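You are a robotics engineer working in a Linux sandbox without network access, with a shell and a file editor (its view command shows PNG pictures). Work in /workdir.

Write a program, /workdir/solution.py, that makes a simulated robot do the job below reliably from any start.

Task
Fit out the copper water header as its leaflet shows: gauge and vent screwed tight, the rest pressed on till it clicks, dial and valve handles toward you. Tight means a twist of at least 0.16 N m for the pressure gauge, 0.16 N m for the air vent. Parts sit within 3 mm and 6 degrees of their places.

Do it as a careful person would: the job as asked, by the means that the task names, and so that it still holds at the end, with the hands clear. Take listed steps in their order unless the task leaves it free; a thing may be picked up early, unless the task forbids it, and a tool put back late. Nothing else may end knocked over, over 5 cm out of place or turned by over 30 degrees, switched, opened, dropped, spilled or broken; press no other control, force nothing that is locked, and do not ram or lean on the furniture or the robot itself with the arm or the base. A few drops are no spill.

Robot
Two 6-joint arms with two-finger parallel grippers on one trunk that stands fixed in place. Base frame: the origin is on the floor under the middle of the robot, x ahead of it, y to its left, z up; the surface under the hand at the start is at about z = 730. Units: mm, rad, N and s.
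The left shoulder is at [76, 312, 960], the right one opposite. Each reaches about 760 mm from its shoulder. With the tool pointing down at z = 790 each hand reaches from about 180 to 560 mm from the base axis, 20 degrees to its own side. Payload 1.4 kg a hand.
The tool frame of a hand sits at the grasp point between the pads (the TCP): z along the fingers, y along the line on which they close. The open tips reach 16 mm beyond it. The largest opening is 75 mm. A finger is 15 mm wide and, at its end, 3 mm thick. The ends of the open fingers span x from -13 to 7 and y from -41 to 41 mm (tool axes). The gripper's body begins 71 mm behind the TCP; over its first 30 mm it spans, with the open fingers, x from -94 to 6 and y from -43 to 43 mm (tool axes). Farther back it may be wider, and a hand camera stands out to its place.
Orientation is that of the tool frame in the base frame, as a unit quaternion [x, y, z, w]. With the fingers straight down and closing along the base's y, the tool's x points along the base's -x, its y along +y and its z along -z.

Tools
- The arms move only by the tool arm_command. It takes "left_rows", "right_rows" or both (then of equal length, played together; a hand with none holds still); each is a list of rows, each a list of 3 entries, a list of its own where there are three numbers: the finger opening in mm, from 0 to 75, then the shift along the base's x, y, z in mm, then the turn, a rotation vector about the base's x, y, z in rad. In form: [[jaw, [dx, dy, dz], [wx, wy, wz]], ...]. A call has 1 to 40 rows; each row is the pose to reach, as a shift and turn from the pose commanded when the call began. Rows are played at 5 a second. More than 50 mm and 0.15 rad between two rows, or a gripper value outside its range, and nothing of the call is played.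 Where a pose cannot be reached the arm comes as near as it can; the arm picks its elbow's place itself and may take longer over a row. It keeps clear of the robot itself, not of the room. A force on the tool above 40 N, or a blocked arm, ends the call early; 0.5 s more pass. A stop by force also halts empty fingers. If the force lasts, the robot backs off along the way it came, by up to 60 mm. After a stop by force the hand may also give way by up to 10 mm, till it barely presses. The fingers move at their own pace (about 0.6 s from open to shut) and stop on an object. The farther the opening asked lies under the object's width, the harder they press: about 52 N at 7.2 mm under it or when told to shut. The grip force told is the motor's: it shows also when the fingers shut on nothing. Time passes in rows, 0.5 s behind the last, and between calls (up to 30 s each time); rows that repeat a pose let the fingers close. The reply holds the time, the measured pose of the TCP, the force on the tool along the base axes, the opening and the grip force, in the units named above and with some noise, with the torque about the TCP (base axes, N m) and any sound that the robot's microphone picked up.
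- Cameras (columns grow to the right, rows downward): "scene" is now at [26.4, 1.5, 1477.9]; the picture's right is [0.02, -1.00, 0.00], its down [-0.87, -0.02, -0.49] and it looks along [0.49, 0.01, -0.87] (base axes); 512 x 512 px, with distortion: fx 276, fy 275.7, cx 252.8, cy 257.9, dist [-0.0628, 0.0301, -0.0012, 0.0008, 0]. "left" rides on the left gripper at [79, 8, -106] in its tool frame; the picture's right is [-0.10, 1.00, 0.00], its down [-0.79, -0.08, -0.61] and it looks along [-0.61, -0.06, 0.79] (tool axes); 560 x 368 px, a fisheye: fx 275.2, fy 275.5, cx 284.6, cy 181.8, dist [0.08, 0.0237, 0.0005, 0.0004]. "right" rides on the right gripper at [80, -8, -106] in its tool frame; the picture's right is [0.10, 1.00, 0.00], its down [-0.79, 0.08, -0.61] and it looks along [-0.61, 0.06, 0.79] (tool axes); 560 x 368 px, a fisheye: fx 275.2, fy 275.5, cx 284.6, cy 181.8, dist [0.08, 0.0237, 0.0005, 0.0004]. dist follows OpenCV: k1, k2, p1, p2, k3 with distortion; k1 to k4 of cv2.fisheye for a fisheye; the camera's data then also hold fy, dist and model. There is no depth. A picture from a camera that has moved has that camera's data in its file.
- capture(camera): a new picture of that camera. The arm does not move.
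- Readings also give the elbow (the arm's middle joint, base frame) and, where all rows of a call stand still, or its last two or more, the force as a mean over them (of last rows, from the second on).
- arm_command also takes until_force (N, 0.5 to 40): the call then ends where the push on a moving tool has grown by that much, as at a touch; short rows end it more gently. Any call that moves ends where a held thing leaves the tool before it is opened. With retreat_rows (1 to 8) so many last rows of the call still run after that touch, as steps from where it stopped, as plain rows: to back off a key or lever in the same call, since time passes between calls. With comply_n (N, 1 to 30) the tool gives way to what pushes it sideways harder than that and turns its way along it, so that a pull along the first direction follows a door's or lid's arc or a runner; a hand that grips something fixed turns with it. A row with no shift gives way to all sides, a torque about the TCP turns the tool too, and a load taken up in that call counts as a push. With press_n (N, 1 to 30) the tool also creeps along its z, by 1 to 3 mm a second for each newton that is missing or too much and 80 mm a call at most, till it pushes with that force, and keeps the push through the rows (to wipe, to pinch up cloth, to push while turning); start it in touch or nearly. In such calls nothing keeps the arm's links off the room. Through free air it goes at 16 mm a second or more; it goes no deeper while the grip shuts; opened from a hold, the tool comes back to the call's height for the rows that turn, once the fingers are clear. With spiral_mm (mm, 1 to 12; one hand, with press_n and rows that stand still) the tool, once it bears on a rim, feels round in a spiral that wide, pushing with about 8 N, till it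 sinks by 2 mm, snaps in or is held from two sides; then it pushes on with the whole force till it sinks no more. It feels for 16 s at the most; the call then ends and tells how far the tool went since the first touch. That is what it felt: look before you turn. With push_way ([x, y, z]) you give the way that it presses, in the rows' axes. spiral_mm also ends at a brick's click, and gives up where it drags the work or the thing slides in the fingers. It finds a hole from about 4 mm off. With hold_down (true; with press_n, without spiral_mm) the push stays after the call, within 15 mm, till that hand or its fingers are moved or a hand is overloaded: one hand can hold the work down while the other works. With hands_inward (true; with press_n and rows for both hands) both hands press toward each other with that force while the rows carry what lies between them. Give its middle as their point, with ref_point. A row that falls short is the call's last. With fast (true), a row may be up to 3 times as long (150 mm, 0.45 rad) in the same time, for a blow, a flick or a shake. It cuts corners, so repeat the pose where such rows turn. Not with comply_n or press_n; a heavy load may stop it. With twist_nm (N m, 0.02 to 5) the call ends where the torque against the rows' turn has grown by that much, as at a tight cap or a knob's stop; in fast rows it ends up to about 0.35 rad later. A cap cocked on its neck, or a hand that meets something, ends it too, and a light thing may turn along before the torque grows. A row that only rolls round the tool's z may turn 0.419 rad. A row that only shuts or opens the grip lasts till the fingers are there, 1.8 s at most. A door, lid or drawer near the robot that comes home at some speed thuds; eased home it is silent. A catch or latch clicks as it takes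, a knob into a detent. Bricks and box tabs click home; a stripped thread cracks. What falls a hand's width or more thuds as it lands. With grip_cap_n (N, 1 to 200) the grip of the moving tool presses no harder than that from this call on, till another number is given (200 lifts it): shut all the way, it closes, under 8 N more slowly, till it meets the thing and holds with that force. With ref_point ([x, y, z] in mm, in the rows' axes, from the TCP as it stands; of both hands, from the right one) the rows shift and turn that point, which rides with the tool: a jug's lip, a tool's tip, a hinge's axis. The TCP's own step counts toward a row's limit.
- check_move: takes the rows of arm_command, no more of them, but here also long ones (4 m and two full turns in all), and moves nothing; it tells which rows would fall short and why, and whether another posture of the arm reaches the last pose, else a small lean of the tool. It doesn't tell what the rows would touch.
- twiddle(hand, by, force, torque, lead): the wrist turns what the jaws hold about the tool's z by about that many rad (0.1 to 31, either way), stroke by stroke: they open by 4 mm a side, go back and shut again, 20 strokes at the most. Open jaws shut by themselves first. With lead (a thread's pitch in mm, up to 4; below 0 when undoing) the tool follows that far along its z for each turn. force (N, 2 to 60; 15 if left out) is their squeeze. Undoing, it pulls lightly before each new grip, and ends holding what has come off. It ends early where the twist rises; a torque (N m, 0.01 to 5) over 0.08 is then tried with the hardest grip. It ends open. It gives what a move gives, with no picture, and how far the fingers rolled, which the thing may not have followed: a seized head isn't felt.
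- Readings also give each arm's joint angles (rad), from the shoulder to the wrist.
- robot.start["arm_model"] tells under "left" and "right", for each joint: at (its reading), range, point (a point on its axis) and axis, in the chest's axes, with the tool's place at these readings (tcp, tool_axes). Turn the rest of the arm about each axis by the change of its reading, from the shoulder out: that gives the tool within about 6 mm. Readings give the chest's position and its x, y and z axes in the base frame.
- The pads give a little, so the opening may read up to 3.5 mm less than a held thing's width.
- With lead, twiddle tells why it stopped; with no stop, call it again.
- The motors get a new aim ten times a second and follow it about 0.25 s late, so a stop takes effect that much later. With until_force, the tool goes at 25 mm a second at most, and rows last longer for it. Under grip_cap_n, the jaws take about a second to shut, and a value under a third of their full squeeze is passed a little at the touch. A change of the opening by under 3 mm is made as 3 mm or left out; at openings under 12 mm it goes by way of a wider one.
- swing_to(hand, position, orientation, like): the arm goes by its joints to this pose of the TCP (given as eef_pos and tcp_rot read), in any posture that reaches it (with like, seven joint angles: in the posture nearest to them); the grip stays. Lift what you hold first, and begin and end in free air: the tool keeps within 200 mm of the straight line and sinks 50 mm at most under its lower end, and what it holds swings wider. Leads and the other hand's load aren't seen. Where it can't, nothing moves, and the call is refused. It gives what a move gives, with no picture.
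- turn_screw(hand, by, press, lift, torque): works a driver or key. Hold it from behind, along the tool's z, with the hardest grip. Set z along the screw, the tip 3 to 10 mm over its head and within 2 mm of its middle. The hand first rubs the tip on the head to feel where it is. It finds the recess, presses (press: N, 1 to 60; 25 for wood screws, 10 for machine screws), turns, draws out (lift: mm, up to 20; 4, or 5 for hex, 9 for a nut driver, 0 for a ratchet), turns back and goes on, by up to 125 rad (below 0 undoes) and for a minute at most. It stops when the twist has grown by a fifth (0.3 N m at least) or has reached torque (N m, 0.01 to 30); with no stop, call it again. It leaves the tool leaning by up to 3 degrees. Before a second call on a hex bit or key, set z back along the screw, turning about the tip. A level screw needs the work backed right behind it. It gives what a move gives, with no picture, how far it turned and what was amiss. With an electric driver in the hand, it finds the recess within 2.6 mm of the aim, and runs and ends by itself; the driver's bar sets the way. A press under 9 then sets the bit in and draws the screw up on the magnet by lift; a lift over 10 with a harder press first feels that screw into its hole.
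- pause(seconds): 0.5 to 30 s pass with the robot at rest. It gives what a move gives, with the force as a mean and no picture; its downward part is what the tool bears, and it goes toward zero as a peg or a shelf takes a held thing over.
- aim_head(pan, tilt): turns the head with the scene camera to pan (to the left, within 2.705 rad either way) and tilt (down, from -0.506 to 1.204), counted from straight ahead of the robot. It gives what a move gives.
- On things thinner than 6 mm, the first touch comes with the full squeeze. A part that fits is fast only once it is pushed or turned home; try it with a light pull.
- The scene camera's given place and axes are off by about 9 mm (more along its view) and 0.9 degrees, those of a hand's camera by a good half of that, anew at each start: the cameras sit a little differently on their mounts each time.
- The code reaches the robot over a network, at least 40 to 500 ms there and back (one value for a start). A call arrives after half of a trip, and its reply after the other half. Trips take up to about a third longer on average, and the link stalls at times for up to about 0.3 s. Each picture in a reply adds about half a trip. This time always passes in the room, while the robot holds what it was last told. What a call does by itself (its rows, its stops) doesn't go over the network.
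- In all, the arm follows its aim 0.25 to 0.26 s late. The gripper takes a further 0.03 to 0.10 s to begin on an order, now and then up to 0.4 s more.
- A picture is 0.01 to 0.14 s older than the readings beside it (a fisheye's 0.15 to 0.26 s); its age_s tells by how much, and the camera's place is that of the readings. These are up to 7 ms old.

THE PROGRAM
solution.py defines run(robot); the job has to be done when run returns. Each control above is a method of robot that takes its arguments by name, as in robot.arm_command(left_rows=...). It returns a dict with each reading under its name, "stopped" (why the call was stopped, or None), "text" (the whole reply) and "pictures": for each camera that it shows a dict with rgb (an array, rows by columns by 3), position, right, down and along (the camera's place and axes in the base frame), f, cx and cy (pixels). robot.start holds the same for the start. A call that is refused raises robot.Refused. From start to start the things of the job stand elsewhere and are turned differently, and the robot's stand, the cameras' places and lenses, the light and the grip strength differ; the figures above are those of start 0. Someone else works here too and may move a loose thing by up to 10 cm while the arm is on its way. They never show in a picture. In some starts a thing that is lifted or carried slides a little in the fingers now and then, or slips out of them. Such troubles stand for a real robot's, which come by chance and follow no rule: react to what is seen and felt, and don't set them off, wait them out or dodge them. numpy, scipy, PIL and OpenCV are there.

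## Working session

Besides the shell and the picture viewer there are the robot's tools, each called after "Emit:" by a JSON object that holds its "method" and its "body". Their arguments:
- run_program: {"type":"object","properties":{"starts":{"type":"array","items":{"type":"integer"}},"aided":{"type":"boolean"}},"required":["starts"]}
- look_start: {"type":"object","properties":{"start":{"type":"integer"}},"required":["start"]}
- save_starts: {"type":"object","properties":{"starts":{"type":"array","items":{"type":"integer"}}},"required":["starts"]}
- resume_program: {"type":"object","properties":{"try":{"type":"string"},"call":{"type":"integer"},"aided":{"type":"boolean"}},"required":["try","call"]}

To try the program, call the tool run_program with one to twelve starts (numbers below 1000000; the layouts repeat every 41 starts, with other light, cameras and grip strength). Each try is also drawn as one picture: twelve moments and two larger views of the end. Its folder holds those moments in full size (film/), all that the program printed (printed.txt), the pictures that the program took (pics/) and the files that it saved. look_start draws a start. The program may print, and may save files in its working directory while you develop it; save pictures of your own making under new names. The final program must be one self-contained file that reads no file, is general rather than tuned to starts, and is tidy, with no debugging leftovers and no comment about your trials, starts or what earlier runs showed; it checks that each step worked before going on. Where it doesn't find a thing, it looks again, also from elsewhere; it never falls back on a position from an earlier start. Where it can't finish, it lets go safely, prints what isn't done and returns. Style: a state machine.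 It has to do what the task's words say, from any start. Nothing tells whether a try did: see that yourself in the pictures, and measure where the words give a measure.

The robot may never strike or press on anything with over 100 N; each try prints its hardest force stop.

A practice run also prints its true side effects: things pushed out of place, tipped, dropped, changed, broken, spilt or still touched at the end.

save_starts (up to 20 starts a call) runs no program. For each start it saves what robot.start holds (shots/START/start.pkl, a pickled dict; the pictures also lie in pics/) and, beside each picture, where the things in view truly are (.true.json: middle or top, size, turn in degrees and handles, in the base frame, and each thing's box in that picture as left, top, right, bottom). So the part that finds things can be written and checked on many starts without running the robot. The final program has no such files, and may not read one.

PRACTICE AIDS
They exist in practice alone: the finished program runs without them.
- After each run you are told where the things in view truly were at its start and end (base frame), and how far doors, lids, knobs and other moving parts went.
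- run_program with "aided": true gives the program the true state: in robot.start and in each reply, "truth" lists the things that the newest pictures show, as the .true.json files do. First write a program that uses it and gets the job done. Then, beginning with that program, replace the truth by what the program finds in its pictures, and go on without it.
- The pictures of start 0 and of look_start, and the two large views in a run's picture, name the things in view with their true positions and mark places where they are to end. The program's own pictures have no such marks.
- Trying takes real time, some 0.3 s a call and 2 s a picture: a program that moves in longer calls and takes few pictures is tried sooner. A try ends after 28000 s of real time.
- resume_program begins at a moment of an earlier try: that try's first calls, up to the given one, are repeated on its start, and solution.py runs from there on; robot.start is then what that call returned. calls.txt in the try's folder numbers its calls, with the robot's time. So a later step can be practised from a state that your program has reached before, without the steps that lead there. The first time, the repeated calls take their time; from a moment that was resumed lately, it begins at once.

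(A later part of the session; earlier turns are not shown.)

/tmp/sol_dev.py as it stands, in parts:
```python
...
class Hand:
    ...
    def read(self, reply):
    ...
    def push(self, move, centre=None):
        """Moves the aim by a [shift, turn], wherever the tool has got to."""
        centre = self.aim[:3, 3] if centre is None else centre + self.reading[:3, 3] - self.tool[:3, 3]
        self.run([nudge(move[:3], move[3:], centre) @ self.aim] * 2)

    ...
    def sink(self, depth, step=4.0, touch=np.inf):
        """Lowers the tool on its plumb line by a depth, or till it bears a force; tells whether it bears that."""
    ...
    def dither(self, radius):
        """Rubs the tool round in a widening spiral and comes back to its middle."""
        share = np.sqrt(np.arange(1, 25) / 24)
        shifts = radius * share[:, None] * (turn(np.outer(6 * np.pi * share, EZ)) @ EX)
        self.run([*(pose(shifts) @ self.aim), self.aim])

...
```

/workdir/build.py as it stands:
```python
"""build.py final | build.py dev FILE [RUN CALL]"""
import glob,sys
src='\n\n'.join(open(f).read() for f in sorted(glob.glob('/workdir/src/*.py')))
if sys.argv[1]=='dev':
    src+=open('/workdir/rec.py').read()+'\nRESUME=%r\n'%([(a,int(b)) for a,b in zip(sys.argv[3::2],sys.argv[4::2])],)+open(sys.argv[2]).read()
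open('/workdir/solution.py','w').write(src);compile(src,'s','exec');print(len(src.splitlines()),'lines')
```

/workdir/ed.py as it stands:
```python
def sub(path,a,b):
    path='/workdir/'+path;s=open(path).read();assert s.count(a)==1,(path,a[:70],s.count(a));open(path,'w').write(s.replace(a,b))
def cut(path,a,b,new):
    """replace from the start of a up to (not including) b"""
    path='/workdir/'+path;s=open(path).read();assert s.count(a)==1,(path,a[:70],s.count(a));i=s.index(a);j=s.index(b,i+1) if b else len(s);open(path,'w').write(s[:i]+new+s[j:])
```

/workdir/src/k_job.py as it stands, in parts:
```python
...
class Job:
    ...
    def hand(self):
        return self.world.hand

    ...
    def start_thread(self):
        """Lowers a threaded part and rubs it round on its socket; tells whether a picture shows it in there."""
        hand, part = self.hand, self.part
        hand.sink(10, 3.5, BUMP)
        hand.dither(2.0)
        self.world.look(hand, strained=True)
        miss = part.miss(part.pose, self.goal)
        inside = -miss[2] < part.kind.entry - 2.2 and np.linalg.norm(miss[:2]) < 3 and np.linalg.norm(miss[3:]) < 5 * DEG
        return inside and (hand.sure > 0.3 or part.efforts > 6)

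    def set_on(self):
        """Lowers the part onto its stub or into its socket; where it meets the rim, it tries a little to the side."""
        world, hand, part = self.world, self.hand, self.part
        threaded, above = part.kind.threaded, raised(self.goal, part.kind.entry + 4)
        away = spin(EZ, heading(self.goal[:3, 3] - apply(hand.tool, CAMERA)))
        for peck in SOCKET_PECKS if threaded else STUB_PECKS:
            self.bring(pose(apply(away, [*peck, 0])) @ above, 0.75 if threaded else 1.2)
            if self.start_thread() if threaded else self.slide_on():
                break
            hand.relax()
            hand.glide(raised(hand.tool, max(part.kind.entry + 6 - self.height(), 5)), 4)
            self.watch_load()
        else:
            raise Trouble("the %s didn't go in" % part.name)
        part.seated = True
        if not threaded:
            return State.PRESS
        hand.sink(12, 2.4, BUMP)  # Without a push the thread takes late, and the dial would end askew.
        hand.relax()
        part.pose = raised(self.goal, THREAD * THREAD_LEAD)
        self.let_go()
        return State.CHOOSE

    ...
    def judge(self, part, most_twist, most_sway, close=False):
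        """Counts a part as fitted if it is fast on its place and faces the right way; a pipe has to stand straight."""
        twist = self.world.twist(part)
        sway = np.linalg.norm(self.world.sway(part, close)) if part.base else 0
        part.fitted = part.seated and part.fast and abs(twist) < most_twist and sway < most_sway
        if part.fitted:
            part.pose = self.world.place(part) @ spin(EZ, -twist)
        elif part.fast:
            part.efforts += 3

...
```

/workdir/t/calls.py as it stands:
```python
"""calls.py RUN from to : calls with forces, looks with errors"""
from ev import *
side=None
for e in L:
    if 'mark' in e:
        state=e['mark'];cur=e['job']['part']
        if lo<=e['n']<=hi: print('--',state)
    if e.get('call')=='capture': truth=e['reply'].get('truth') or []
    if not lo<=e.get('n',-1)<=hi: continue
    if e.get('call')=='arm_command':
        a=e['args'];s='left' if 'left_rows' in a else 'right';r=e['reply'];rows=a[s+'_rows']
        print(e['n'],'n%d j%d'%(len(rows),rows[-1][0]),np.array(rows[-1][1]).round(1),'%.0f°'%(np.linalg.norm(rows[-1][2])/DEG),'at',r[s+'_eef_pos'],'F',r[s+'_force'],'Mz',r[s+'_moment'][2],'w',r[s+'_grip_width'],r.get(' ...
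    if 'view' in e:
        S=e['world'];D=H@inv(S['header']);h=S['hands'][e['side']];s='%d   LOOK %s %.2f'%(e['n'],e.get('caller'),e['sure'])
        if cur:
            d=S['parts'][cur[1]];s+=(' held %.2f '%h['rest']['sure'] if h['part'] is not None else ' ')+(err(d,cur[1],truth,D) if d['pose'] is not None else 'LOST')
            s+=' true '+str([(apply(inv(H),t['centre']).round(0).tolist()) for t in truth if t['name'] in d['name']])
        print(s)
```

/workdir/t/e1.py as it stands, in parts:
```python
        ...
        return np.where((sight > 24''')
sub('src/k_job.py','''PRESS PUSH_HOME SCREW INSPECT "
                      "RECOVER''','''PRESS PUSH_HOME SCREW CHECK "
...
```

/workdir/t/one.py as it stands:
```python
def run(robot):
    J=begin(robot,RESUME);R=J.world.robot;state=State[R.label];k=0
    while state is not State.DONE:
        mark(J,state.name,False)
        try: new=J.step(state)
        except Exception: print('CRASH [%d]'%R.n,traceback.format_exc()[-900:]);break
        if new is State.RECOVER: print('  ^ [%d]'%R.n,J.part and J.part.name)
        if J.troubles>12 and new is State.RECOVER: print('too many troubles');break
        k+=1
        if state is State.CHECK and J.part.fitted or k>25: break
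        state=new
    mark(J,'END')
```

```bash
cd /workdir; cat > /tmp/e.py <<'EOF'
from ed import *
sub('src/k_job.py','''        hand.sink(12, 2.4, BUMP)  # Without a push the thread takes late, and the dial would end askew.
''','')
sub('src/k_job.py','''        hand.sink(10, 3.5, BUMP)
        hand.dither(2.0)''','''        hand.sink(5, 2.5)
        hand.sink(10, 10, TOUCH)  # After a timid landing the thread takes late, and the dial ends askew.
        hand.push(np.array([0, 0, 4, 0, 0, 0]))
        hand.dither(2.0)''')
s=open('t/one.py').read().replace("J.part.fitted or k>25","True or k>25");open('t/once.py','w').write(s)
EOF
PYTHONPATH=. ./py /tmp/e.py; ./py build.py dev t/once.py 049_start256 81 049_start281 61 045_start155 56 048_start263 61
```

```text
3913 lines
```

Emit:
{"method": "resume_program", "body": {"try": "049_start281", "call": 61, "aided": true}}

```text
start 281: the program ran to its end; ended at 448 s after 134 calls; force stops 0; side effects: none; picture: runs/057_start281/film.png
truly, at the start (base frame, mm): red valve middle [306.0, 127.0, 741.0], turned 21.0 degrees; red pipe middle [465.0, 315.0, 781.0], turned 90.0 degrees; blue valve middle [524.0, -68.0, 741.0], turned -9.0 degrees; blue pipe middle [365.0, 315.0, 781.0], turned 90.0 degrees; white valve middle [576.0, 102.0, 741.0], turned -24.0 degrees; white pipe middle [415.0, 315.0, 781.0], turned 90.0 degrees; orange valve middle [333.0, -158.0, 741.0], turned 7.0 degrees; orange pipe middle [515.0, 315.0, 781.0], turned 90.0 degrees; stop cap middle [262.0, -67.0, 745.0], turned -111.0 degrees; stop cap middle [347.0, -87.0, 745.0], turned -68.0 degrees; pressure gauge middle [359.0, -11.0, 741.0], turned -9.0 degrees; air vent middle [589.0, -53.0, 746.0], turned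 26.0 degrees; thumb nut middle [355.0, 435.0, 737.0], turned 90.0 degrees; thumb nut middle [425.0, 435.0, 737.0], turned 90.0 degrees; red crank middle [535.0, 428.0, 745.0], turned -90.0 degrees
truly, at the end (base frame, mm): red valve middle [306.0, 126.0, 741.0], turned 21.0 degrees; red pipe middle [465.0, 315.0, 781.0], turned 90.0 degrees; blue valve middle [524.0, -68.0, 741.0], turned -9.0 degrees; blue pipe middle [365.0, 315.0, 781.0], turned 90.0 degrees; white valve middle [576.0, 102.0, 741.0], turned -24.0 degrees; white pipe middle [415.0, 315.0, 781.0], turned 90.0 degrees; orange valve middle [333.0, -158.0, 741.0], turned 7.0 degrees; orange pipe middle [515.0, 315.0, 781.0], turned 90.0 degrees; stop cap middle [262.0, -67.0, 745.0], turned -111.0 degrees; stop cap middle [347.0, -87.0, 745.0], turned -68.0 degrees; pressure gauge middle [460.0, 220.0, 823.0], turned -90.0 degrees; air vent middle [589.0, -53.0, 746.0], turned 26.0 degrees; red crank middle [535.0, 428.0, 745.0], turned -90.0 degrees; thumb nut middle [425.0, 435.0, 737.0], turned 90.0 degrees; thumb nut middle [355.0, 435.0, 737.0], turned 90.0 degrees; green gear middle [570.0, 545.0, 760.0], turned -50.0 degrees
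resume ('049_start281', 61) 175.1
[61] SET_ON t=175 real=5 cpu=5 pics=0
[83] CHOOSE t=213 real=68 cpu=8 pics=5
[83] SEEK t=213 real=68 cpu=8 pics=5
[87] CHOOSE t=222 real=78 cpu=10 pics=7
[87] SCREW t=222 real=78 cpu=10 pics=7
[195] CHECK t=447 real=364 cpu=15 pics=18
[195] END t=447 real=364 cpu=15 pics=18
```

Emit:
{"method": "resume_program", "body": {"try": "045_start155", "call": 56, "aided": true}}

```text
start 155: the program ran to its end; ended at 456 s after 141 calls; force stops 0; side effects: none; picture: runs/058_start155/film.png
truly, at the start (base frame, mm): red valve middle [631.0, 190.0, 741.0], turned -155.0 degrees; red pipe middle [515.0, 315.0, 781.0], turned 90.0 degrees; blue valve middle [390.0, 368.0, 741.0], turned -2.0 degrees; blue pipe middle [415.0, 315.0, 781.0], turned 90.0 degrees; white valve middle [649.0, -121.0, 741.0], turned -35.0 degrees; white pipe middle [465.0, 315.0, 781.0], turned 90.0 degrees; orange valve middle [463.0, -78.0, 762.0], turned 14.0 degrees; orange pipe middle [565.0, 315.0, 781.0], turned 90.0 degrees; stop cap middle [640.0, 268.0, 745.0], turned -138.0 degrees; stop cap middle [589.0, 10.0, 745.0], turned -133.0 degrees; pressure gauge middle [316.0, 28.0, 741.0], turned -172.0 degrees; air vent middle [453.0, -202.0, 746.0], turned -45.0 degrees; clear cover middle [370.0, 608.0, 746.0], turned -90.0 degrees; thumb nut middle [405.0, 435.0, 737.0], turned 90.0 degrees; thumb nut middle [475.0, 435.0, 737.0], turned 90.0 degrees; turntable base middle [485.0, 608.0, 758.0], turned -90.0 degrees
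truly, at the end (base frame, mm): red valve middle [631.0, 190.0, 741.0], turned -155.0 degrees; red pipe middle [515.0, 315.0, 781.0], turned 90.0 degrees; blue valve middle [390.0, 368.0, 741.0], turned -2.0 degrees; blue pipe middle [415.0, 315.0, 781.0], turned 90.0 degrees; white valve middle [649.0, -121.0, 741.0], turned -35.0 degrees; white pipe middle [465.0, 315.0, 781.0], turned 90.0 degrees; orange valve middle [463.0, -78.0, 762.0], turned 14.0 degrees; orange pipe middle [565.0, 315.0, 781.0], turned 90.0 degrees; stop cap middle [640.0, 268.0, 745.0], turned -138.0 degrees; stop cap middle [589.0, 10.0, 745.0], turned -133.0 degrees; pressure gauge middle [510.0, 220.0, 823.0], turned -104.0 degrees; air vent middle [453.0, -202.0, 746.0], turned -45.0 degrees; red crank middle [585.0, 428.0, 745.0], turned -90.0 degrees; thumb nut middle [475.0, 435.0, 737.0], turned 90.0 degrees; thumb nut middle [405.0, 435.0, 737.0], turned 90.0 degrees; green gear middle [620.0, 545.0, 760.0], turned -50.0 degrees
resume ('045_start155', 56) 168.8
[56] SET_ON t=169 real=4 cpu=5 pics=0
[80] CHOOSE t=209 real=86 cpu=8 pics=5
[80] SEEK t=209 real=86 cpu=8 pics=5
[84] CHOOSE t=219 real=100 cpu=9 pics=7
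[84] SCREW t=219 real=100 cpu=9 pics=7
[197] CHECK t=455 real=426 cpu=15 pics=18
[197] END t=455 real=426 cpu=15 pics=18
```

Emit:
{"method": "resume_program", "body": {"try": "048_start263", "call": 61, "aided": true}}

```text
start 263: the program ran to its end; ended at 368 s after 124 calls; force stops 0; side effects: none; picture: runs/059_start263/film.png
truly, at the start (base frame, mm): red valve middle [622.0, -87.0, 741.0], turned -29.0 degrees; red pipe middle [515.0, 215.0, 781.0], turned 90.0 degrees; blue valve middle [350.0, -14.0, 741.0], turned -36.0 degrees; blue pipe middle [415.0, 215.0, 781.0], turned 90.0 degrees; white valve middle [361.0, -232.0, 741.0], turned 178.0 degrees; white pipe middle [465.0, 215.0, 781.0], turned 90.0 degrees; orange valve middle [382.0, -133.0, 741.0], turned 97.0 degrees; orange pipe middle [565.0, 215.0, 781.0], turned 90.0 degrees; stop cap middle [333.0, 112.0, 745.0], turned -118.0 degrees; pressure gauge middle [626.0, -299.0, 741.0], turned -109.0 degrees; air vent middle [604.0, -16.0, 746.0], turned 76.0 degrees; thumb nut middle [405.0, 335.0, 737.0], turned 90.0 degrees; thumb nut middle [475.0, 335.0, 737.0], turned 90.0 degrees
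truly, at the end (base frame, mm): red valve middle [622.0, -87.0, 741.0], turned -29.0 degrees; red pipe middle [515.0, 215.0, 781.0], turned 90.0 degrees; blue valve middle [350.0, -14.0, 741.0], turned -36.0 degrees; blue pipe middle [415.0, 215.0, 781.0], turned 90.0 degrees; white valve middle [361.0, -232.0, 741.0], turned 178.0 degrees; white pipe middle [465.0, 215.0, 781.0], turned 90.0 degrees; orange valve middle [382.0, -133.0, 741.0], turned 97.0 degrees; orange pipe middle [565.0, 215.0, 781.0], turned 90.0 degrees; stop cap middle [333.0, 112.0, 745.0], turned -118.0 degrees; stop cap middle [680.0, -363.0, 745.0], turned -3.0 degrees; pressure gauge middle [510.0, 120.0, 823.0], turned -90.0 degrees; air vent middle [604.0, -16.0, 746.0], turned 76.0 degrees; thumb nut middle [475.0, 335.0, 737.0], turned 90.0 degrees; red crank middle [585.0, 327.0, 745.0], turned -90.0 degrees; thumb nut middle [405.0, 335.0, 737.0], turned 90.0 degrees; leaflet middle [825.0, -40.0, 863.0], turned -96.0 degrees
resume ('048_start263', 61) 151.5
[61] SET_ON t=152 real=4 cpu=5 pics=0
[77] CHOOSE t=176 real=55 cpu=7 pics=3
[77] SCREW t=176 real=55 cpu=7 pics=3
[185] CHECK t=368 real=354 cpu=14 pics=14
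[185] END t=368 real=354 cpu=14 pics=14
```

```bash
cd /workdir; ./py t/calls.py 058_start155 56 98; ./py t/calls.py 057_start281 66 84;  ./py t/calls.py 059_start263 66 78
```

```text
-- SET_ON
57 n4 j0 [  0.4   0.5 -18.7] 1° at [510.6, 221.1, 859.9] F [-6.4, 1.5, -1.5] Mz 0.04 w 21.4  
58 n2 j0 [ 0.  -1.  -0.1] 1° at [510.0, 219.9, 858.6] F [3.9, -0.6, -0.5] Mz -0.02 w 21.4  
59 n2 j0 [0.4 0.1 1.1] 0° at [510.2, 220.1, 859.3] F [0.8, -0.1, -1.6] Mz 0.05 w 21.4  
60   LOOK watch_load 0.88 held 0.87 [ 0.36  0.8  -1.99] tilt 1.0/2.0 yaw 0.5 foot 70 true [[-1.0, 191.0, 108.0]]
61 n2 j0 [ 0.6 -1.4  0.4] 1° at [511.4, 219.9, 860.9] F [-2.4, 0.4, -1.9] Mz -0.03 w 21.4  
62 n2 j0 [-0.7 -1.  -1.2] 0° at [511.1, 218.3, 860.4] F [-3.0, 0.7, -1.0] Mz -0.05 w 21.4  
63 n2 j0 [-0.5  0.6 -0.7] 0° at [510.0, 218.7, 858.1] F [2.4, -0.8, -0.8] Mz -0.01 w 21.4  
64 n2 j0 [0.5 0.3 1.5] 0° at [510.5, 219.2, 859.1] F [3.0, -0.9, -0.6] Mz 0.0 w 21.4  
65   LOOK watch_load 0.88 held 0.92 [ 0.22  0.86 -2.46] tilt 0.8/1.0 yaw -0.4 foot 70 true [[-1.0, 188.0, 108.0]]
66 n2 j0 [1.  0.9 0.9] 1° at [511.6, 219.1, 862.0] F [-4.3, 0.8, -0.1] Mz -0.01 w 21.4  
67 n2 j0 [-0.4  0.8 -2.1] 1° at [512.1, 220.0, 859.8] F [-3.6, 0.8, -1.0] Mz -0.02 w 21.4  
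68 n2 j0 [-1.1 -0.2  0. ] 0° at [510.0, 220.4, 858.6] F [3.1, -1.1, -1.1] Mz 0.01 w 21.4  
69 n2 j0 [ 0.8 -0.7  1.2] 0° at [511.3, 219.2, 859.7] F [2.5, -1.0, -0.1] Mz 0.02 w 21.4  
70   LOOK watch_load 0.87 held 0.91 [-0.27  0.02 -1.59] tilt 0.6/1.0 yaw -0.2 foot 70 true [[0.0, 190.0, 108.0]]
71 n2 j0 [-0.  -0.  -2.5] 0° at [510.3, 219.0, 857.5] F [2.1, -0.2, -0.5] Mz 0.01 w 21.4  
72 n2 j0 [ 0.7  0.2 -2.5] 0° at [510.3, 219.0, 854.6] F [2.2, -0.1, -1.4] Mz -0.01 w 21.4  
73 n2 j0 [ -0.   0. -10.] 0° at [511.4, 220.3, 848.4] F [1.5, -0.3, 4.4] Mz 0.01 w 21.4  
74 n2 j0 [ 0. -0.  4.] 0° at [511.2, 219.6, 849.1] F [-7.7, 1.8, -2.3] Mz 0.01 w 21.4  
75 n25 j0 [ 0.  0. -0.] 0° at [511.3, 220.0, 850.1] F [4.3, -0.8, -0.2] Mz -0.02 w 21.4  
76   LOOK start_thread 0.89 held 0.93 [-0.32  0.87 -1.41] tilt 0.2/0.0 yaw -0.6 foot 61 true [[0.0, 190.0, 98.0]]
77 n2 j0 [-0.3  0.1  1.3] 0° at [511.5, 219.5, 850.4] F [-0.3, 0.0, -1.3] Mz -0.04 w 21.4  
78 n2 j35 [-0.  0.  0.] 0° at [511.9, 219.5, 851.1] F [-1.6, 1.0, -1.0] Mz -0.02 w 35.4  
79 n5 j35 [ 0.1 -5.8 44.6] 0° at [511.6, 213.8, 894.1] F [-0.7, 0.8, -1.2] Mz 0.0 w 35.4  
80   LOOK let_go 0.89 [-0.28 -0.51 -0.34] tilt 1.7/0.0 yaw -0.5 foot 61 true [[0.0, 190.0, 98.0]]
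-- CHOOSE
-- SEEK
81 n16 j75 [-26.8  90.   50.4] 88° at [484.9, 305.0, 945.7] F [-1.3, 0.2, -0.1] Mz 0.0 w 75.0  
82   LOOK look_at 0.95 LOST true [[5.0, 285.0, 51.0]]
83 n17 j75 [ 28.2 -22.2 -67.9] 97° at [513.0, 282.6, 879.6] F [-0.8, 0.7, 0.6] Mz 0.04 w 75.0  
84   LOOK look_at 0.98 LOST true [[5.0, 285.0, 51.0]]
-- CHOOSE
-- SCREW
85 n18 j70 [ -4.5 -63.6  16.5] 92° at [509.1, 218.3, 895.5] F [-5.4, 0.8, -1.4] Mz -0.01 w 70.0  
86   LOOK follow 0.98 [ 0.23 -0.1  -1.4 ] tilt 0.7/0.0 yaw -0.2 foot 61 true [[0.0, 190.0, 98.0]]
87 n4 j70 [ -0.1   1.1 -29.5] 1° at [508.1, 219.5, 864.8] F [4.0, -1.0, 0.5] Mz -0.02 w 70.0  
88   LOOK follow 0.96 [ 0.13 -0.01 -1.12] tilt 0.6/0.0 yaw -0.1 foot 61 true [[0.0, 190.0, 98.0]]
89 n3 j70 [  1.2   0.  -13.6] 1° at [509.9, 219.5, 853.1] F [-2.6, -1.1, 0.1] Mz -0.04 w 70.0  
90 n2 j70 [-0.7 -0.2 -2. ] 0° at [508.5, 219.5, 850.1] F [3.9, -1.2, -0.5] Mz -0.02 w 70.0  
91 n2 j0 [0. 0. 0.] 0° at [508.8, 219.5, 850.2] F [-4.8, -0.3, 0.2] Mz 0.02 w 46.9  
92 n2 j0 [ 0.2 -0.8 -4.6] 0° at [508.4, 218.6, 849.2] F [5.3, -1.5, 7.4] Mz 0.0 w 46.9  
93 n17 j0 [-1.   0.4  2. ] 104° at [509.3, 219.6, 850.6] F [0.0, -0.7, 4.3] Mz 0.01 w 46.9  
94 n2 j0 [0.9 0.7 2.1] 0° at [509.3, 219.9, 850.9] F [-3.5, 0.8, 0.4] Mz 0.03 w 46.9  
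95 n2 j70 [0. 0. 0.] 0° at [509.3, 219.6, 850.8] F [-3.6, 0.6, -0.3] Mz 0.01 w 70.0  
96 n22 j70 [ 0.3 -0.7 -0.5] 146° at [509.2, 217.6, 848.0] F [4.0, -0.6, 0.4] Mz -0.03 w 70.0  
97 n6 j70 [0.1 0.6 0.2] 33° at [509.5, 218.6, 849.2] F [4.2, -0.2, 0.7] Mz -0.03 w 70.0  
98 n2 j70 [0.2 0.9 1.1] 0° at [509.8, 220.2, 850.3] F [-3.8, 0.3, -0.3] Mz 0.02 w 70.0  
66 n2 j0 [ 0.4 -0.   1.1] 0° at [459.5, 216.8, 861.7] F [2.1, -1.1, -1.1] Mz 0.0 w 21.4  
67   LOOK watch_load 0.88 held 0.86 [ 0.33 -0.17 -1.38] tilt 0.8/0.0 yaw -0.3 foot 71 true [[0.0, 191.0, 109.0]]
68 n2 j0 [-0.2 -0.6 -1.2] 2° at [459.2, 216.8, 861.7] F [0.7, 0.0, -0.6] Mz 0.01 w 21.4  
69 n2 j0 [ 0.1 -0.3 -1.2] 0° at [459.3, 217.0, 861.1] F [-0.5, -0.1, -1.0] Mz -0.01 w 21.4  
70   LOOK watch_load 0.91 held 0.77 [-0.49  0.53 -2.05] tilt 0.5/1.0 yaw -0.2 foot 71 true [[0.0, 189.0, 109.0]]
71 n2 j0 [ 0.3  0.5 -0.4] 1° at [458.5, 217.2, 858.9] F [3.4, -0.7, -1.2] Mz 0.02 w 21.4  
72 n2 j0 [1.1 0.3 1.7] 1° at [459.3, 217.0, 860.3] F [5.3, -0.7, -1.2] Mz 0.02 w 21.4  
73   LOOK watch_load 0.85 held 0.77 [ 0.37 -0.21 -1.15] tilt 0.3/1.0 yaw 0.2 foot 69 true [[-1.0, 190.0, 107.0]]
74 n2 j0 [ 0.  -0.  -2.5] 0° at [459.5, 216.9, 859.1] F [0.0, 1.0, -0.8] Mz 0.02 w 21.4  
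75 n2 j0 [-0.2  0.1 -2.5] 0° at [460.1, 217.7, 856.9] F [-1.2, 0.4, -0.6] Mz -0.01 w 21.4  
76 n2 j0 [  0.   0. -10.] 0° at [459.9, 217.6, 849.9] F [3.7, -1.6, 7.1] Mz 0.04 w 21.4  
77 n2 j0 [0. 0. 4.] 0° at [459.8, 217.6, 850.6] F [-1.2, -0.3, 0.4] Mz 0.02 w 21.4  
78 n25 j0 [0. 0. 0.] 0° at [459.9, 217.4, 850.7] F [4.7, -1.9, 2.8] Mz 0.02 w 21.4  
79   LOOK start_thread 0.87 held 0.95 [-0.08  0.32 -1.59] tilt 0.1/0.0 yaw -0.5 foot 61 true [[0.0, 190.0, 98.0]]
80 n2 j0 [ 0.5 -0.2  1.1] 0° at [459.7, 217.0, 850.7] F [4.8, -1.0, -0.3] Mz 0.0 w 21.4  
81 n2 j35 [ 0. -0. -0.] 0° at [459.4, 216.7, 850.4] F [0.3, 0.2, -0.7] Mz 0.01 w 35.3  
82 n5 j35 [-0.6 -5.5 44.8] 0° at [460.2, 213.5, 895.6] F [0.6, 0.5, -0.8] Mz -0.01 w 35.3  
83   LOOK let_go 0.98 [-0.23 -0.41 -0.46] tilt 0.5/0.0 yaw -0.2 foot 61 true [[0.0, 190.0, 98.0]]
-- CHOOSE
-- SEEK
84 n7 j75 [ 15.9 100.1  55.5] 32° at [477.7, 315.0, 951.8] F [-2.4, 0.4, -1.0] Mz 0.02 w 75.0  
66 n2 j0 [-0.6  0.5 -1.1] 0° at [509.7, 118.7, 861.3] F [-2.3, 0.8, -0.5] Mz -0.02 w 21.4  
67   LOOK watch_load 0.88 held 0.82 [ 0.36 -0.33 -1.33] tilt 0.6/1.0 yaw -0.1 foot 71 true [[0.0, 190.0, 109.0]]
68 n2 j0 [-0.  -0.  -2.5] 0° at [507.8, 118.6, 857.1] F [-4.0, 1.9, -1.9] Mz 0.01 w 21.4  
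69 n2 j0 [ 1.2  0.  -2.5] 0° at [508.0, 119.0, 855.2] F [-1.9, 0.0, -1.2] Mz 0.0 w 21.4  
70 n2 j0 [ -0.  -0. -10.] 0° at [509.3, 118.8, 849.9] F [6.8, -3.5, 6.7] Mz -0.03 w 21.4  
71 n2 j0 [-0. -0.  4.] 0° at [509.8, 119.3, 850.4] F [-4.7, 0.8, -0.8] Mz -0.01 w 21.4  
72 n25 j0 [-0. -0. -0.] 0° at [509.5, 118.7, 850.7] F [6.7, -2.8, 3.3] Mz -0.08 w 21.4  
73   LOOK start_thread 0.91 held 0.93 [ 0.03 -0.66 -0.49] tilt 0.2/0.0 yaw -0.4 foot 61 true [[0.0, 190.0, 98.0]]
74 n2 j0 [-0.8 -0.5  1.5] 0° at [509.5, 118.4, 850.7] F [-1.7, 0.5, -0.2] Mz -0.04 w 21.4  
75 n2 j35 [ 0. -0.  0.] 0° at [509.6, 117.9, 851.0] F [1.5, 0.4, 0.4] Mz 0.01 w 35.5  
76 n5 j35 [-0.3  6.5 44.5] 0° at [507.5, 123.7, 894.1] F [0.8, -0.9, -0.9] Mz -0.01 w 35.5  
77   LOOK let_go 0.84 [ 0.46  0.32 -0.04] tilt 0.2/0.0 yaw -0.5 foot 61 true [[0.0, 190.0, 98.0]]
-- CHOOSE
-- SCREW
78 n16 j70 [-0.5 -4.9  3.3] 90° at [508.9, 118.9, 899.6] F [-0.3, 0.4, 1.0] Mz -0.04 w 70.4  
```

```bash
cd /workdir; cat > /tmp/e.py <<'EOF'
from ed import *
sub('src/k_job.py','''        hand.sink(5, 2.5)
        hand.sink(10, 10, TOUCH)  # After a timid landing the thread takes late, and the dial ends askew.
        hand.push(np.array([0, 0, 4, 0, 0, 0]))
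        hand.dither(2.0)''','''        hand.sink(16, 2.7, TOUCH / 2)
        hand.dither(2.0)''')
sub('src/k_job.py','''"""Lowers a threaded part and rubs it round on its socket; tells whether a picture shows it in there."""''','''"""Lowers a threaded part till it bears, and rubs it round; tells whether a picture shows it in its socket."""''')
sub('src/k_job.py','''        elif part.fast:
            part.efforts += 3''','''        elif part.fast and not part.kind.threaded:
            part.efforts += 3''')
EOF
PYTHONPATH=. ./py /tmp/e.py; ./py build.py dev t/once.py 049_start256 81 049_start281 61 045_start155 56 048_start263 61; cat tr4.txt
```

```text
3911 lines
10812 0
2127 0.05 0.2084 
4603 0.10 0.2230 
6663 0.15 0.2085 
8790 0.20 0.2080 
10687 0.25 0.1942 
12845 0.30 0.2087 
15723 0.35 0.1848 
17868 0.40 0.1887 
20449 0.45 0.1905 
24317 0.50 0.1668 
28529 0.55 0.1571 
32570 0.60 0.1460 
36586 0.65 0.1365 
40541 0.70 0.1385 
```

Emit:
{"method": "resume_program", "body": {"try": "045_start155", "call": 56, "aided": true}}

```text
start 155: the program ran to its end; ended at 453 s after 137 calls; force stops 0; side effects: none; picture: runs/060_start155/film.png
truly, at the start (base frame, mm): red valve middle [631.0, 190.0, 741.0], turned -155.0 degrees; red pipe middle [515.0, 315.0, 781.0], turned 90.0 degrees; blue valve middle [390.0, 368.0, 741.0], turned -2.0 degrees; blue pipe middle [415.0, 315.0, 781.0], turned 90.0 degrees; white valve middle [649.0, -121.0, 741.0], turned -35.0 degrees; white pipe middle [465.0, 315.0, 781.0], turned 90.0 degrees; orange valve middle [463.0, -78.0, 762.0], turned 14.0 degrees; orange pipe middle [565.0, 315.0, 781.0], turned 90.0 degrees; stop cap middle [640.0, 268.0, 745.0], turned -138.0 degrees; stop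 cap middle [589.0, 10.0, 745.0], turned -133.0 degrees; pressure gauge middle [316.0, 28.0, 741.0], turned -172.0 degrees; air vent middle [453.0, -202.0, 746.0], turned -45.0 degrees; clear cover middle [370.0, 608.0, 746.0], turned -90.0 degrees; thumb nut middle [405.0, 435.0, 737.0], turned 90.0 degrees; thumb nut middle [475.0, 435.0, 737.0], turned 90.0 degrees; turntable base middle [485.0, 608.0, 758.0], turned -90.0 degrees
truly, at the end (base frame, mm): red valve middle [631.0, 190.0, 741.0], turned -155.0 degrees; red pipe middle [515.0, 315.0, 781.0], turned 90.0 degrees; blue valve middle [390.0, 368.0, 741.0], turned -2.0 degrees; blue pipe middle [415.0, 315.0, 781.0], turned 90.0 degrees; white valve middle [649.0, -121.0, 741.0], turned -35.0 degrees; white pipe middle [465.0, 315.0, 781.0], turned 90.0 degrees; orange valve middle [463.0, -78.0, 762.0], turned 14.0 degrees; orange pipe middle [565.0, 315.0, 781.0], turned 90.0 degrees; stop cap middle [640.0, 268.0, 745.0], turned -138.0 degrees; stop cap middle [589.0, 10.0, 745.0], turned -133.0 degrees; pressure gauge middle [510.0, 220.0, 823.0], turned -105.0 degrees; air vent middle [453.0, -202.0, 746.0], turned -45.0 degrees; red crank middle [585.0, 428.0, 745.0], turned -90.0 degrees; thumb nut middle [475.0, 435.0, 737.0], turned 90.0 degrees; thumb nut middle [405.0, 435.0, 737.0], turned 90.0 degrees; green gear middle [620.0, 545.0, 760.0], turned -50.0 degrees
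resume ('045_start155', 56) 168.8
[56] SET_ON t=169 real=4 cpu=4 pics=0
[72] CHOOSE t=198 real=59 cpu=7 pics=4
[72] SEEK t=198 real=59 cpu=7 pics=4
[76] CHOOSE t=208 real=73 cpu=8 pics=6
[76] SCREW t=208 real=73 cpu=8 pics=6
[193] CHECK t=453 real=436 cpu=17 pics=17
[193] END t=453 real=436 cpu=17 pics=17
```

```bash
cd /workdir; cat src/g_kinematics.py
```

```text
# --------------------------------------------------------------------------
# The arms: kinematics, their bulk, and paths that keep it clear of the room.
# --------------------------------------------------------------------------

SIGN = {"left": 1, "right": -1}
JOINT_LOW = np.array([-2.583, -1.536, 0.035, -1.536, 0.035, -2.059])
JOINT_HIGH = np.array([3.019, 2.059, 3.054, 1.536, 3.107, 2.059])
UPPER_ARM, FOREARM, FOREARM_KINK = 264.0, np.hypot(245, 60), np.arctan2(60, 245)
WRIST_LINK, HAND_LENGTH, HAND_OFFSET = 74.0, 166.3, 44.0
STIFFNESS = np.array([380, 380, 250, 11, 11, 11]) * 1000.0  # N mm for each rad that a joint trails its aim
OPEN = 75.0
CAMERA = np.array([79.0, 0, -106])


def shoulder(side):
    return np.array([60.0, 300.0 * SIGN[side], 960.0])


def links(side, q, stand=np.eye(4)):
    """Frames of the six links and of the tool; q may hold many postures."""
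    s, q = SIGN[side], np.asarray(q, float)
    base = stand @ pose(shoulder(side)) @ spin(EZ, -s * q[..., 0])
    upper = base @ pose([20, 0, 0]) @ spin(EY, q[..., 1])
    fore = upper @ pose([0, 0, UPPER_ARM]) @ spin(EY, q[..., 2] - np.pi / 2)
    wrist = fore @ pose([245, 0, 60]) @ spin(EY, q[..., 3])
    swivel = wrist @ pose([WRIST_LINK, 0, 0]) @ spin(EZ, s * (q[..., 4] - np.pi / 2))
    roll = swivel @ spin(EX, -s * q[..., 5])
    tool = roll @ pose([HAND_LENGTH, 0, -HAND_OFFSET], np.array([-EZ, EY, EX]).T)
    return base, upper, fore, wrist, swivel, roll, tool


def forward(side, q):
    return links(side, q)[-1]


def inverse(side, T, offsets=0):
    """Postures for tool poses, and the room (rad) that each leaves to the nearest limit."""
    s = SIGN[side]
    x, y, z = T[..., :3, 0], T[..., :3, 1], T[..., :3, 2]
    w = T[..., :3, 3] - HAND_LENGTH * z - HAND_OFFSET * x - shoulder(side)
    azimuth = heading(w)
    cos, sin = np.cos(azimuth), np.sin(azimuth)
    pitch = np.arctan2(-z[..., 2], z[..., 0] * cos + z[..., 1] * sin)
    pitch = np.where(pitch < -2, pitch + 2 * np.pi, pitch)
    swivel = np.arcsin(np.clip(z[..., 1] * cos - z[..., 0] * sin, -1, 1))
    out = np.hypot(w[..., 0], w[..., 1]) - 20 - WRIST_LINK * np.cos(pitch)
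    up = w[..., 2] + WRIST_LINK * np.sin(pitch)
    span = np.hypot(out, up)
    bend = np.arccos(np.clip((span ** 2 - UPPER_ARM ** 2 - FOREARM ** 2) / (2 * UPPER_ARM * FOREARM), -1, 1))
    lean = np.arctan2(out, up) - np.arctan2(FOREARM * np.sin(bend), UPPER_ARM + FOREARM * np.cos(bend))
    top = np.stack([np.sin(pitch) * cos, np.sin(pitch) * sin, np.cos(pitch)], -1)
    roll = np.arctan2((top * y).sum(-1), -(top * x).sum(-1))
    elbow = bend + FOREARM_KINK
    q = np.stack([-s * azimuth, lean, elbow, pitch - lean - elbow + np.pi / 2, np.pi / 2 + s * swivel, -s * roll], -1)
    q = q - offsets
    room = np.minimum(q - JOINT_LOW, JOINT_HIGH - q).min(-1)
    room = np.minimum(room, (UPPER_ARM + FOREARM - span) / 150)
    return q, np.minimum(room, 1.25 - np.abs(swivel))


def lag(side, q, point, force, moment=(0, 0, 0)):
    """How far the joints are pushed off their aims by a force (N) and a moment (N m) at a point of the tool."""
    slopes = difference(forward(side, q + 1e-5 * np.eye(6)), forward(side, q), point) / 1e-5
    return slopes @ np.concatenate([force, 1000 * np.asarray(moment)]) / STIFFNESS


def tool_axes(azimuth, tilt, roll=0.0):
    """The fingers lean by tilt from straight down toward azimuth; with no roll the camera is underneath."""
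    down = pose(R=np.diag([-1.0, 1, -1]))
    return spin(EZ, azimuth) @ spin(EY, -np.asarray(tilt)) @ down @ spin(EZ, roll)


class Arm:
    """An arm's true geometry, learnt from its camera: a Kalman filter over what the readings leave out.

    The errors are the shoulder's shift and turn, lasting joint offsets, and the joints' play."""

    LASTING = np.concatenate([[12, 12, 3], np.array([0.4, 0.6, 1.2, 0.5, 1.0, 1.2, 1.5, 1.3, 3.0]) * DEG])
    PLAY = np.array([0.16, 0.12, 0.2, 0.25, 0.2, 0.2]) * DEG

    def __init__(self, side):
        self.side = side
        self.error, self.spread = np.zeros(18), np.diag(np.concatenate([self.LASTING, self.PLAY]) ** 2)

    def _base(self, error):
        return nudge(error[:3], error[3:6], shoulder(self.side))

    def frames(self, q, error=None):
        error = self.error if error is None else error
        return links(self.side, q + error[6:12] + error[12:], self._base(error))

    def tool(self, q):
        return self.frames(q)[-1]

    def solve(self, T):
        """The joint readings at which the tool truly has these poses, and their room to the limits."""
        return inverse(self.side, inv(self._base(self.error)) @ T, self.error[6:12] + self.error[12:])

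    def moved(self, way):
        """The play is partly forgotten when the joints have gone so far."""
        keep = np.concatenate([np.ones(12), np.full(6, max(1 - 20 * way, 0.8) * np.exp(-way / 0.4))])
        self.error = self.error * keep
        self.spread = self.spread * np.outer(keep, keep)
        self.spread[12:, 12:] += np.diag(self.PLAY ** 2 * (1 - keep[12:] ** 2))

    def slope(self, q):
        """How the tool shifts and turns with each error."""
        T = self.tool(q)
        return np.stack([difference(self.frames(q, self.error + 1e-4 * e)[-1], T, T[:3, 3]) / 1e-4
                         for e in np.eye(18)], 1)

    def doubt(self, q):
        J = self.slope(q)
        return J @ self.spread @ J.T

    def learn(self, q, seen, spread):
        """Take in that the tool is at seen, with this spread; no picture is trusted beyond its own flaws."""
        J, T = self.slope(q), self.tool(q)
        doubt = J @ self.spread @ J.T
        news = np.linalg.inv(spread) - np.linalg.inv(doubt)
        news = news @ np.linalg.inv(np.eye(6) + spread_of(0.5, 0.2 * DEG) @ news)
        gain = self.spread @ J.T @ np.linalg.inv(doubt)
        self.error = self.error + gain @ difference(seen, T, T[:3, 3])
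        self.spread = self.spread - gain @ (doubt - np.linalg.inv(np.linalg.inv(doubt) + news)) @ gain.T


# A finger, level by level along the tool's z: its thickness, and how far back it reaches along x.
FINGER_Z = np.array([-59.2, -47.2, -39.2, -31.2, -21.2, -12.2, 2.8, 8.8, 12.8, 14.8])
FINGER_THICK = np.array([24.2, 22.7, 19.1, 15.8, 11.5, 7.7, 4.8, 3.7, 3.0, 2.4])
FINGER_BACK = np.array([-62.0, -51.6, -43.5, -35.8, -30.5, -24.6, -14.9, -9.5, -5.9, -3.9])
FINGER_FRONT, FINGER_TIP = 7.3, 15.5


@lru_cache(8)
def finger_shape(opening):
    """Both fingers, in the tool's frame."""
    levels = [[[FINGER_FRONT, 0, z], [FINGER_FRONT, thick, z], [back, 0, z], [back, thick / 2, z]]
              for z, thick, back in zip(FINGER_Z, FINGER_THICK, FINGER_BACK)]
    return Shape([Block((np.array(a + b) + [0, opening / 2, 0]) * [1, s, 1], ROBOT)
                  for a, b in zip(levels, levels[1:]) for s in (1, -1)])


@lru_cache(32)
def hand_balls(opening):
    """Balls (x, y, z in the tool's frame, and radius) that cover the hand."""
    balls = []
    for z, r in ((14, 1.4), (9, 1.9), (3, 2.4), (-5, 3), (-14, 4), (-25, 4), (-37, 5), (-52, 7)):
        back, thick = (np.interp(z, FINGER_Z, a) for a in (FINGER_BACK, FINGER_THICK))
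        for share in np.linspace(0, 1, 2 + int((-back) / 18)):
            x, outer = back + r + share * (FINGER_FRONT - back - 2 * r), max(thick * (1 + share) / 2 - r, r)
            balls += [[x, s * (opening / 2 + outer), z, r] for s in (1, -1)]
    balls += [[x, s * (opening / 2 + 12), -64, 13] for x in (-84, -64, -44, -24, -5) for s in (1, -1)]
    balls += [[x, y, -80, 20] for x in (-78, -56, -34, -12) for y in (-26, 0, 26)]
    balls += [[-44, 0, z, 34] for z in (-110, -140, -175)]
    balls += [[x, 0, -124, 12] for x in (0, 20, 40, 60)] + [[85, y, -116, 20] for y in (-8, 8)]
    return np.array(balls, float)


LINK_BALLS = {1: np.array([[0, 0, z, 52] for z in (130, 200, 264)], float),
              2: np.array([[x, 0, 55, 48] for x in (0, 60, 120, 180, 245)], float),
              3: np.array([[35, 0, 0, 42], [66, 0, 50, 46], [66, 0, 72, 46]], float)}


def body_gap(side, q, opening):
    """How far the hand stays outside the zone that the robot keeps free round its plate, arm bases and upper arm."""
    frames, balls = links(side, q), hand_balls(round(opening))
    balls = balls[(balls[:, 3] > 10) | (np.arange(len(balls)) % 4 < 2)]
    p, r = apply(frames[-1], balls[:, :3]), balls[:, 3] - 10 * (balls[:, 0] > 10)
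    plate = np.hypot(np.maximum(np.maximum(p[..., 0] - 178, np.abs(p[..., 1]) - 450), 0),
                     np.maximum(np.abs(p[..., 2] - 828) - 38, 0))
    bases = np.hypot(np.maximum(np.hypot(p[..., 0] - 60, np.abs(p[..., 1]) - 300) - 75, 0),
                     np.maximum(p[..., 2] - 1000, 0) * (p[..., 1] * SIGN[side] > 0))
    p = apply(inv(frames[1]), p)
    upper = np.linalg.norm(p - EZ * np.clip(p[..., 2:], 0, UPPER_ARM), axis=-1) - 60
    return (np.minimum(np.minimum(plate, bases), upper) - r).min(-1)


class Room:
    """What an arm has to keep clear of: the bench, the robot itself and some things."""

    REACH = 30.0

    def __init__(self, things, bench=None):
        self.solids, self.bench = [], bench
        for thing in things:
            for solid in thing.shape.solids:
                points = solid.corners if isinstance(solid, Block) else solid.outline(EX * 1e4, 6)[0]
                points = apply(thing.pose, points)
                self.solids.append((solid, inv(thing.pose).astype(np.float32), points.min(0), points.max(0)))

    def gaps(self, centres, radii):
        """The free space between balls and the things, up to REACH."""
        points = centres.reshape(-1, 3).astype(np.float32)
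        r = np.broadcast_to(radii, centres.shape[:-1]).ravel().astype(np.float32)
        gap = np.full(len(r), self.REACH, np.float32)
        x, y, z = np.ascontiguousarray(points.T)
        bottom, wide = z - r - self.REACH, r + self.REACH
        for solid, back, low, high in self.solids:
            near = np.flatnonzero(bottom < high[2])
            for c, lo, hi in ((y, low[1], high[1]), (x, low[0], high[0])):
                near = near[np.abs(c[near] - np.float32((lo + hi) / 2)) < np.float32((hi - lo) / 2) + wide[near]]
            if len(near):
                gap[near] = np.minimum(gap[near], solid.distance(apply(back, points[near])) - r[near])
        return gap.reshape(centres.shape[:-1])

    def clearance(self, arm, q, opening, load=np.empty((0, 4))):
        """The least gap between the room and the arm in postures q; load: balls that the hand carries.

        Bulky parts are known less well and count as nearer; the fingertips may come close to the bench."""
        frames = arm.frames(q)
        balls = [(frames[-1], np.vstack([hand_balls(round(opening)), load]))]
        balls += [(frames[i], b) for i, b in LINK_BALLS.items()]
        centres = np.concatenate([apply(T, b[:, :3]) for T, b in balls], -2)
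        radii = np.concatenate([b[:, 3] for _, b in balls])
        above = centres[..., 2] - BENCH_Z - radii
        above = above + 4 * ((radii < 2.5) & (above > 1.5))
        gap = (np.minimum(self.gaps(centres, radii), above) - np.where(radii > 10, 3, 0)).min(-1)
        if len(load) and self.bench is not None:
            gap = np.minimum(gap, self.inset(frames[-1][..., :3, 3]) + 15)
        body = body_gap(arm.side, q, opening)
        return np.minimum(gap, body + np.clip(3 * body, 0, 10))

    def inset(self, points):
        """How far inside the bench's edges the points lie."""
        p = apply(inv(self.bench), points)[..., :2]
        return np.minimum(p - BENCH_LOW, BENCH_HIGH - p).min(-1)


def between(side, q0, q1, spacing):
    """Postures from q0 (left out) to q1 such that the hand goes about spacing mm from one to the next."""
    T = forward(side, np.linspace(q0, q1, 9))
    way = np.linalg.norm(np.diff(T[:, :3, 3], axis=0), axis=1).max()
    swing = np.linalg.norm(rotvec_of(inv(T[:-1]) @ T[1:]), axis=1).max()
    return np.linspace(q0, q1, 2 + int(8 * max(way, 310 * swing) / spacing))[1:]


def plan_path(arm, room, q0, q1, opening, load=np.empty((0, 4)), margin=18.0):
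    """Postures to pass from q0 to q1, or None.  Near its ends the path may be as tight as they are."""
    ends = np.array([q0, q1])
    tight, places = room.clearance(arm, ends, opening, load), arm.tool(ends)

    def free(a, b):
        qs = between(arm.side, a, b, 18)
        T = arm.tool(qs)[:, None]
        away = np.linalg.norm(T[..., :3, 3] - places[:, :3, 3], axis=-1)
        away = away + 60 * np.linalg.norm(rotvec_of(inv(places) @ T), axis=-1)
        need = np.minimum((tight - 2 + 0.15 * away).min(1), margin)
        return (room.clearance(arm, qs, opening, load) >= need).all()

    if free(q0, q1):
        return [q1]
    rng = np.random.default_rng(1)
    lifted = [arm.solve(raised(places, up) @ pose([0, 0, -back]))
              for up, back in ((50, 0), (0, 60), (60, 50), (120, 0), (100, 100), (0, 140), (180, 60))]
    near = np.vstack([q[ok > 0.02] for q, ok in lifted])
    share = rng.random((500, 1))
    wide = q0 * share + q1 * (1 - share) + rng.normal(size=(500, 6)) * [0.25, 0.35, 0.35, 0.35, 0.25, 0.3]
    wide[:, 1] -= 0.25
    back, ok = arm.solve(arm.tool(wide))
    vias = np.vstack([near, wide[(ok > 0.04) & (np.abs(back - wide).max(1) < 0.01)]])
    vias = vias[room.clearance(arm, vias, opening, load) > margin]
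    weight = np.array([2.0, 2.0, 1.6, 1.0, 0.8, 0.6])

    def length(a, b):
        return np.linalg.norm((a - b) * weight, axis=-1)

    starts, goals = [], []
    for via in vias[np.argsort(length(vias, q0) + length(vias, q1))][:90]:
        leaves, arrives = free(q0, via), free(via, q1)
        if leaves and arrives:
            return [via, q1]
        pairs = [(via, b) for b in goals[:4]] if leaves else [(a, via) for a in starts[:4]] if arrives else []
        for a, b in pairs:
            if free(a, b):
                return [a, b, q1]
        starts += [via] * bool(leaves)
        goals += [via] * bool(arrives)
    return None
```

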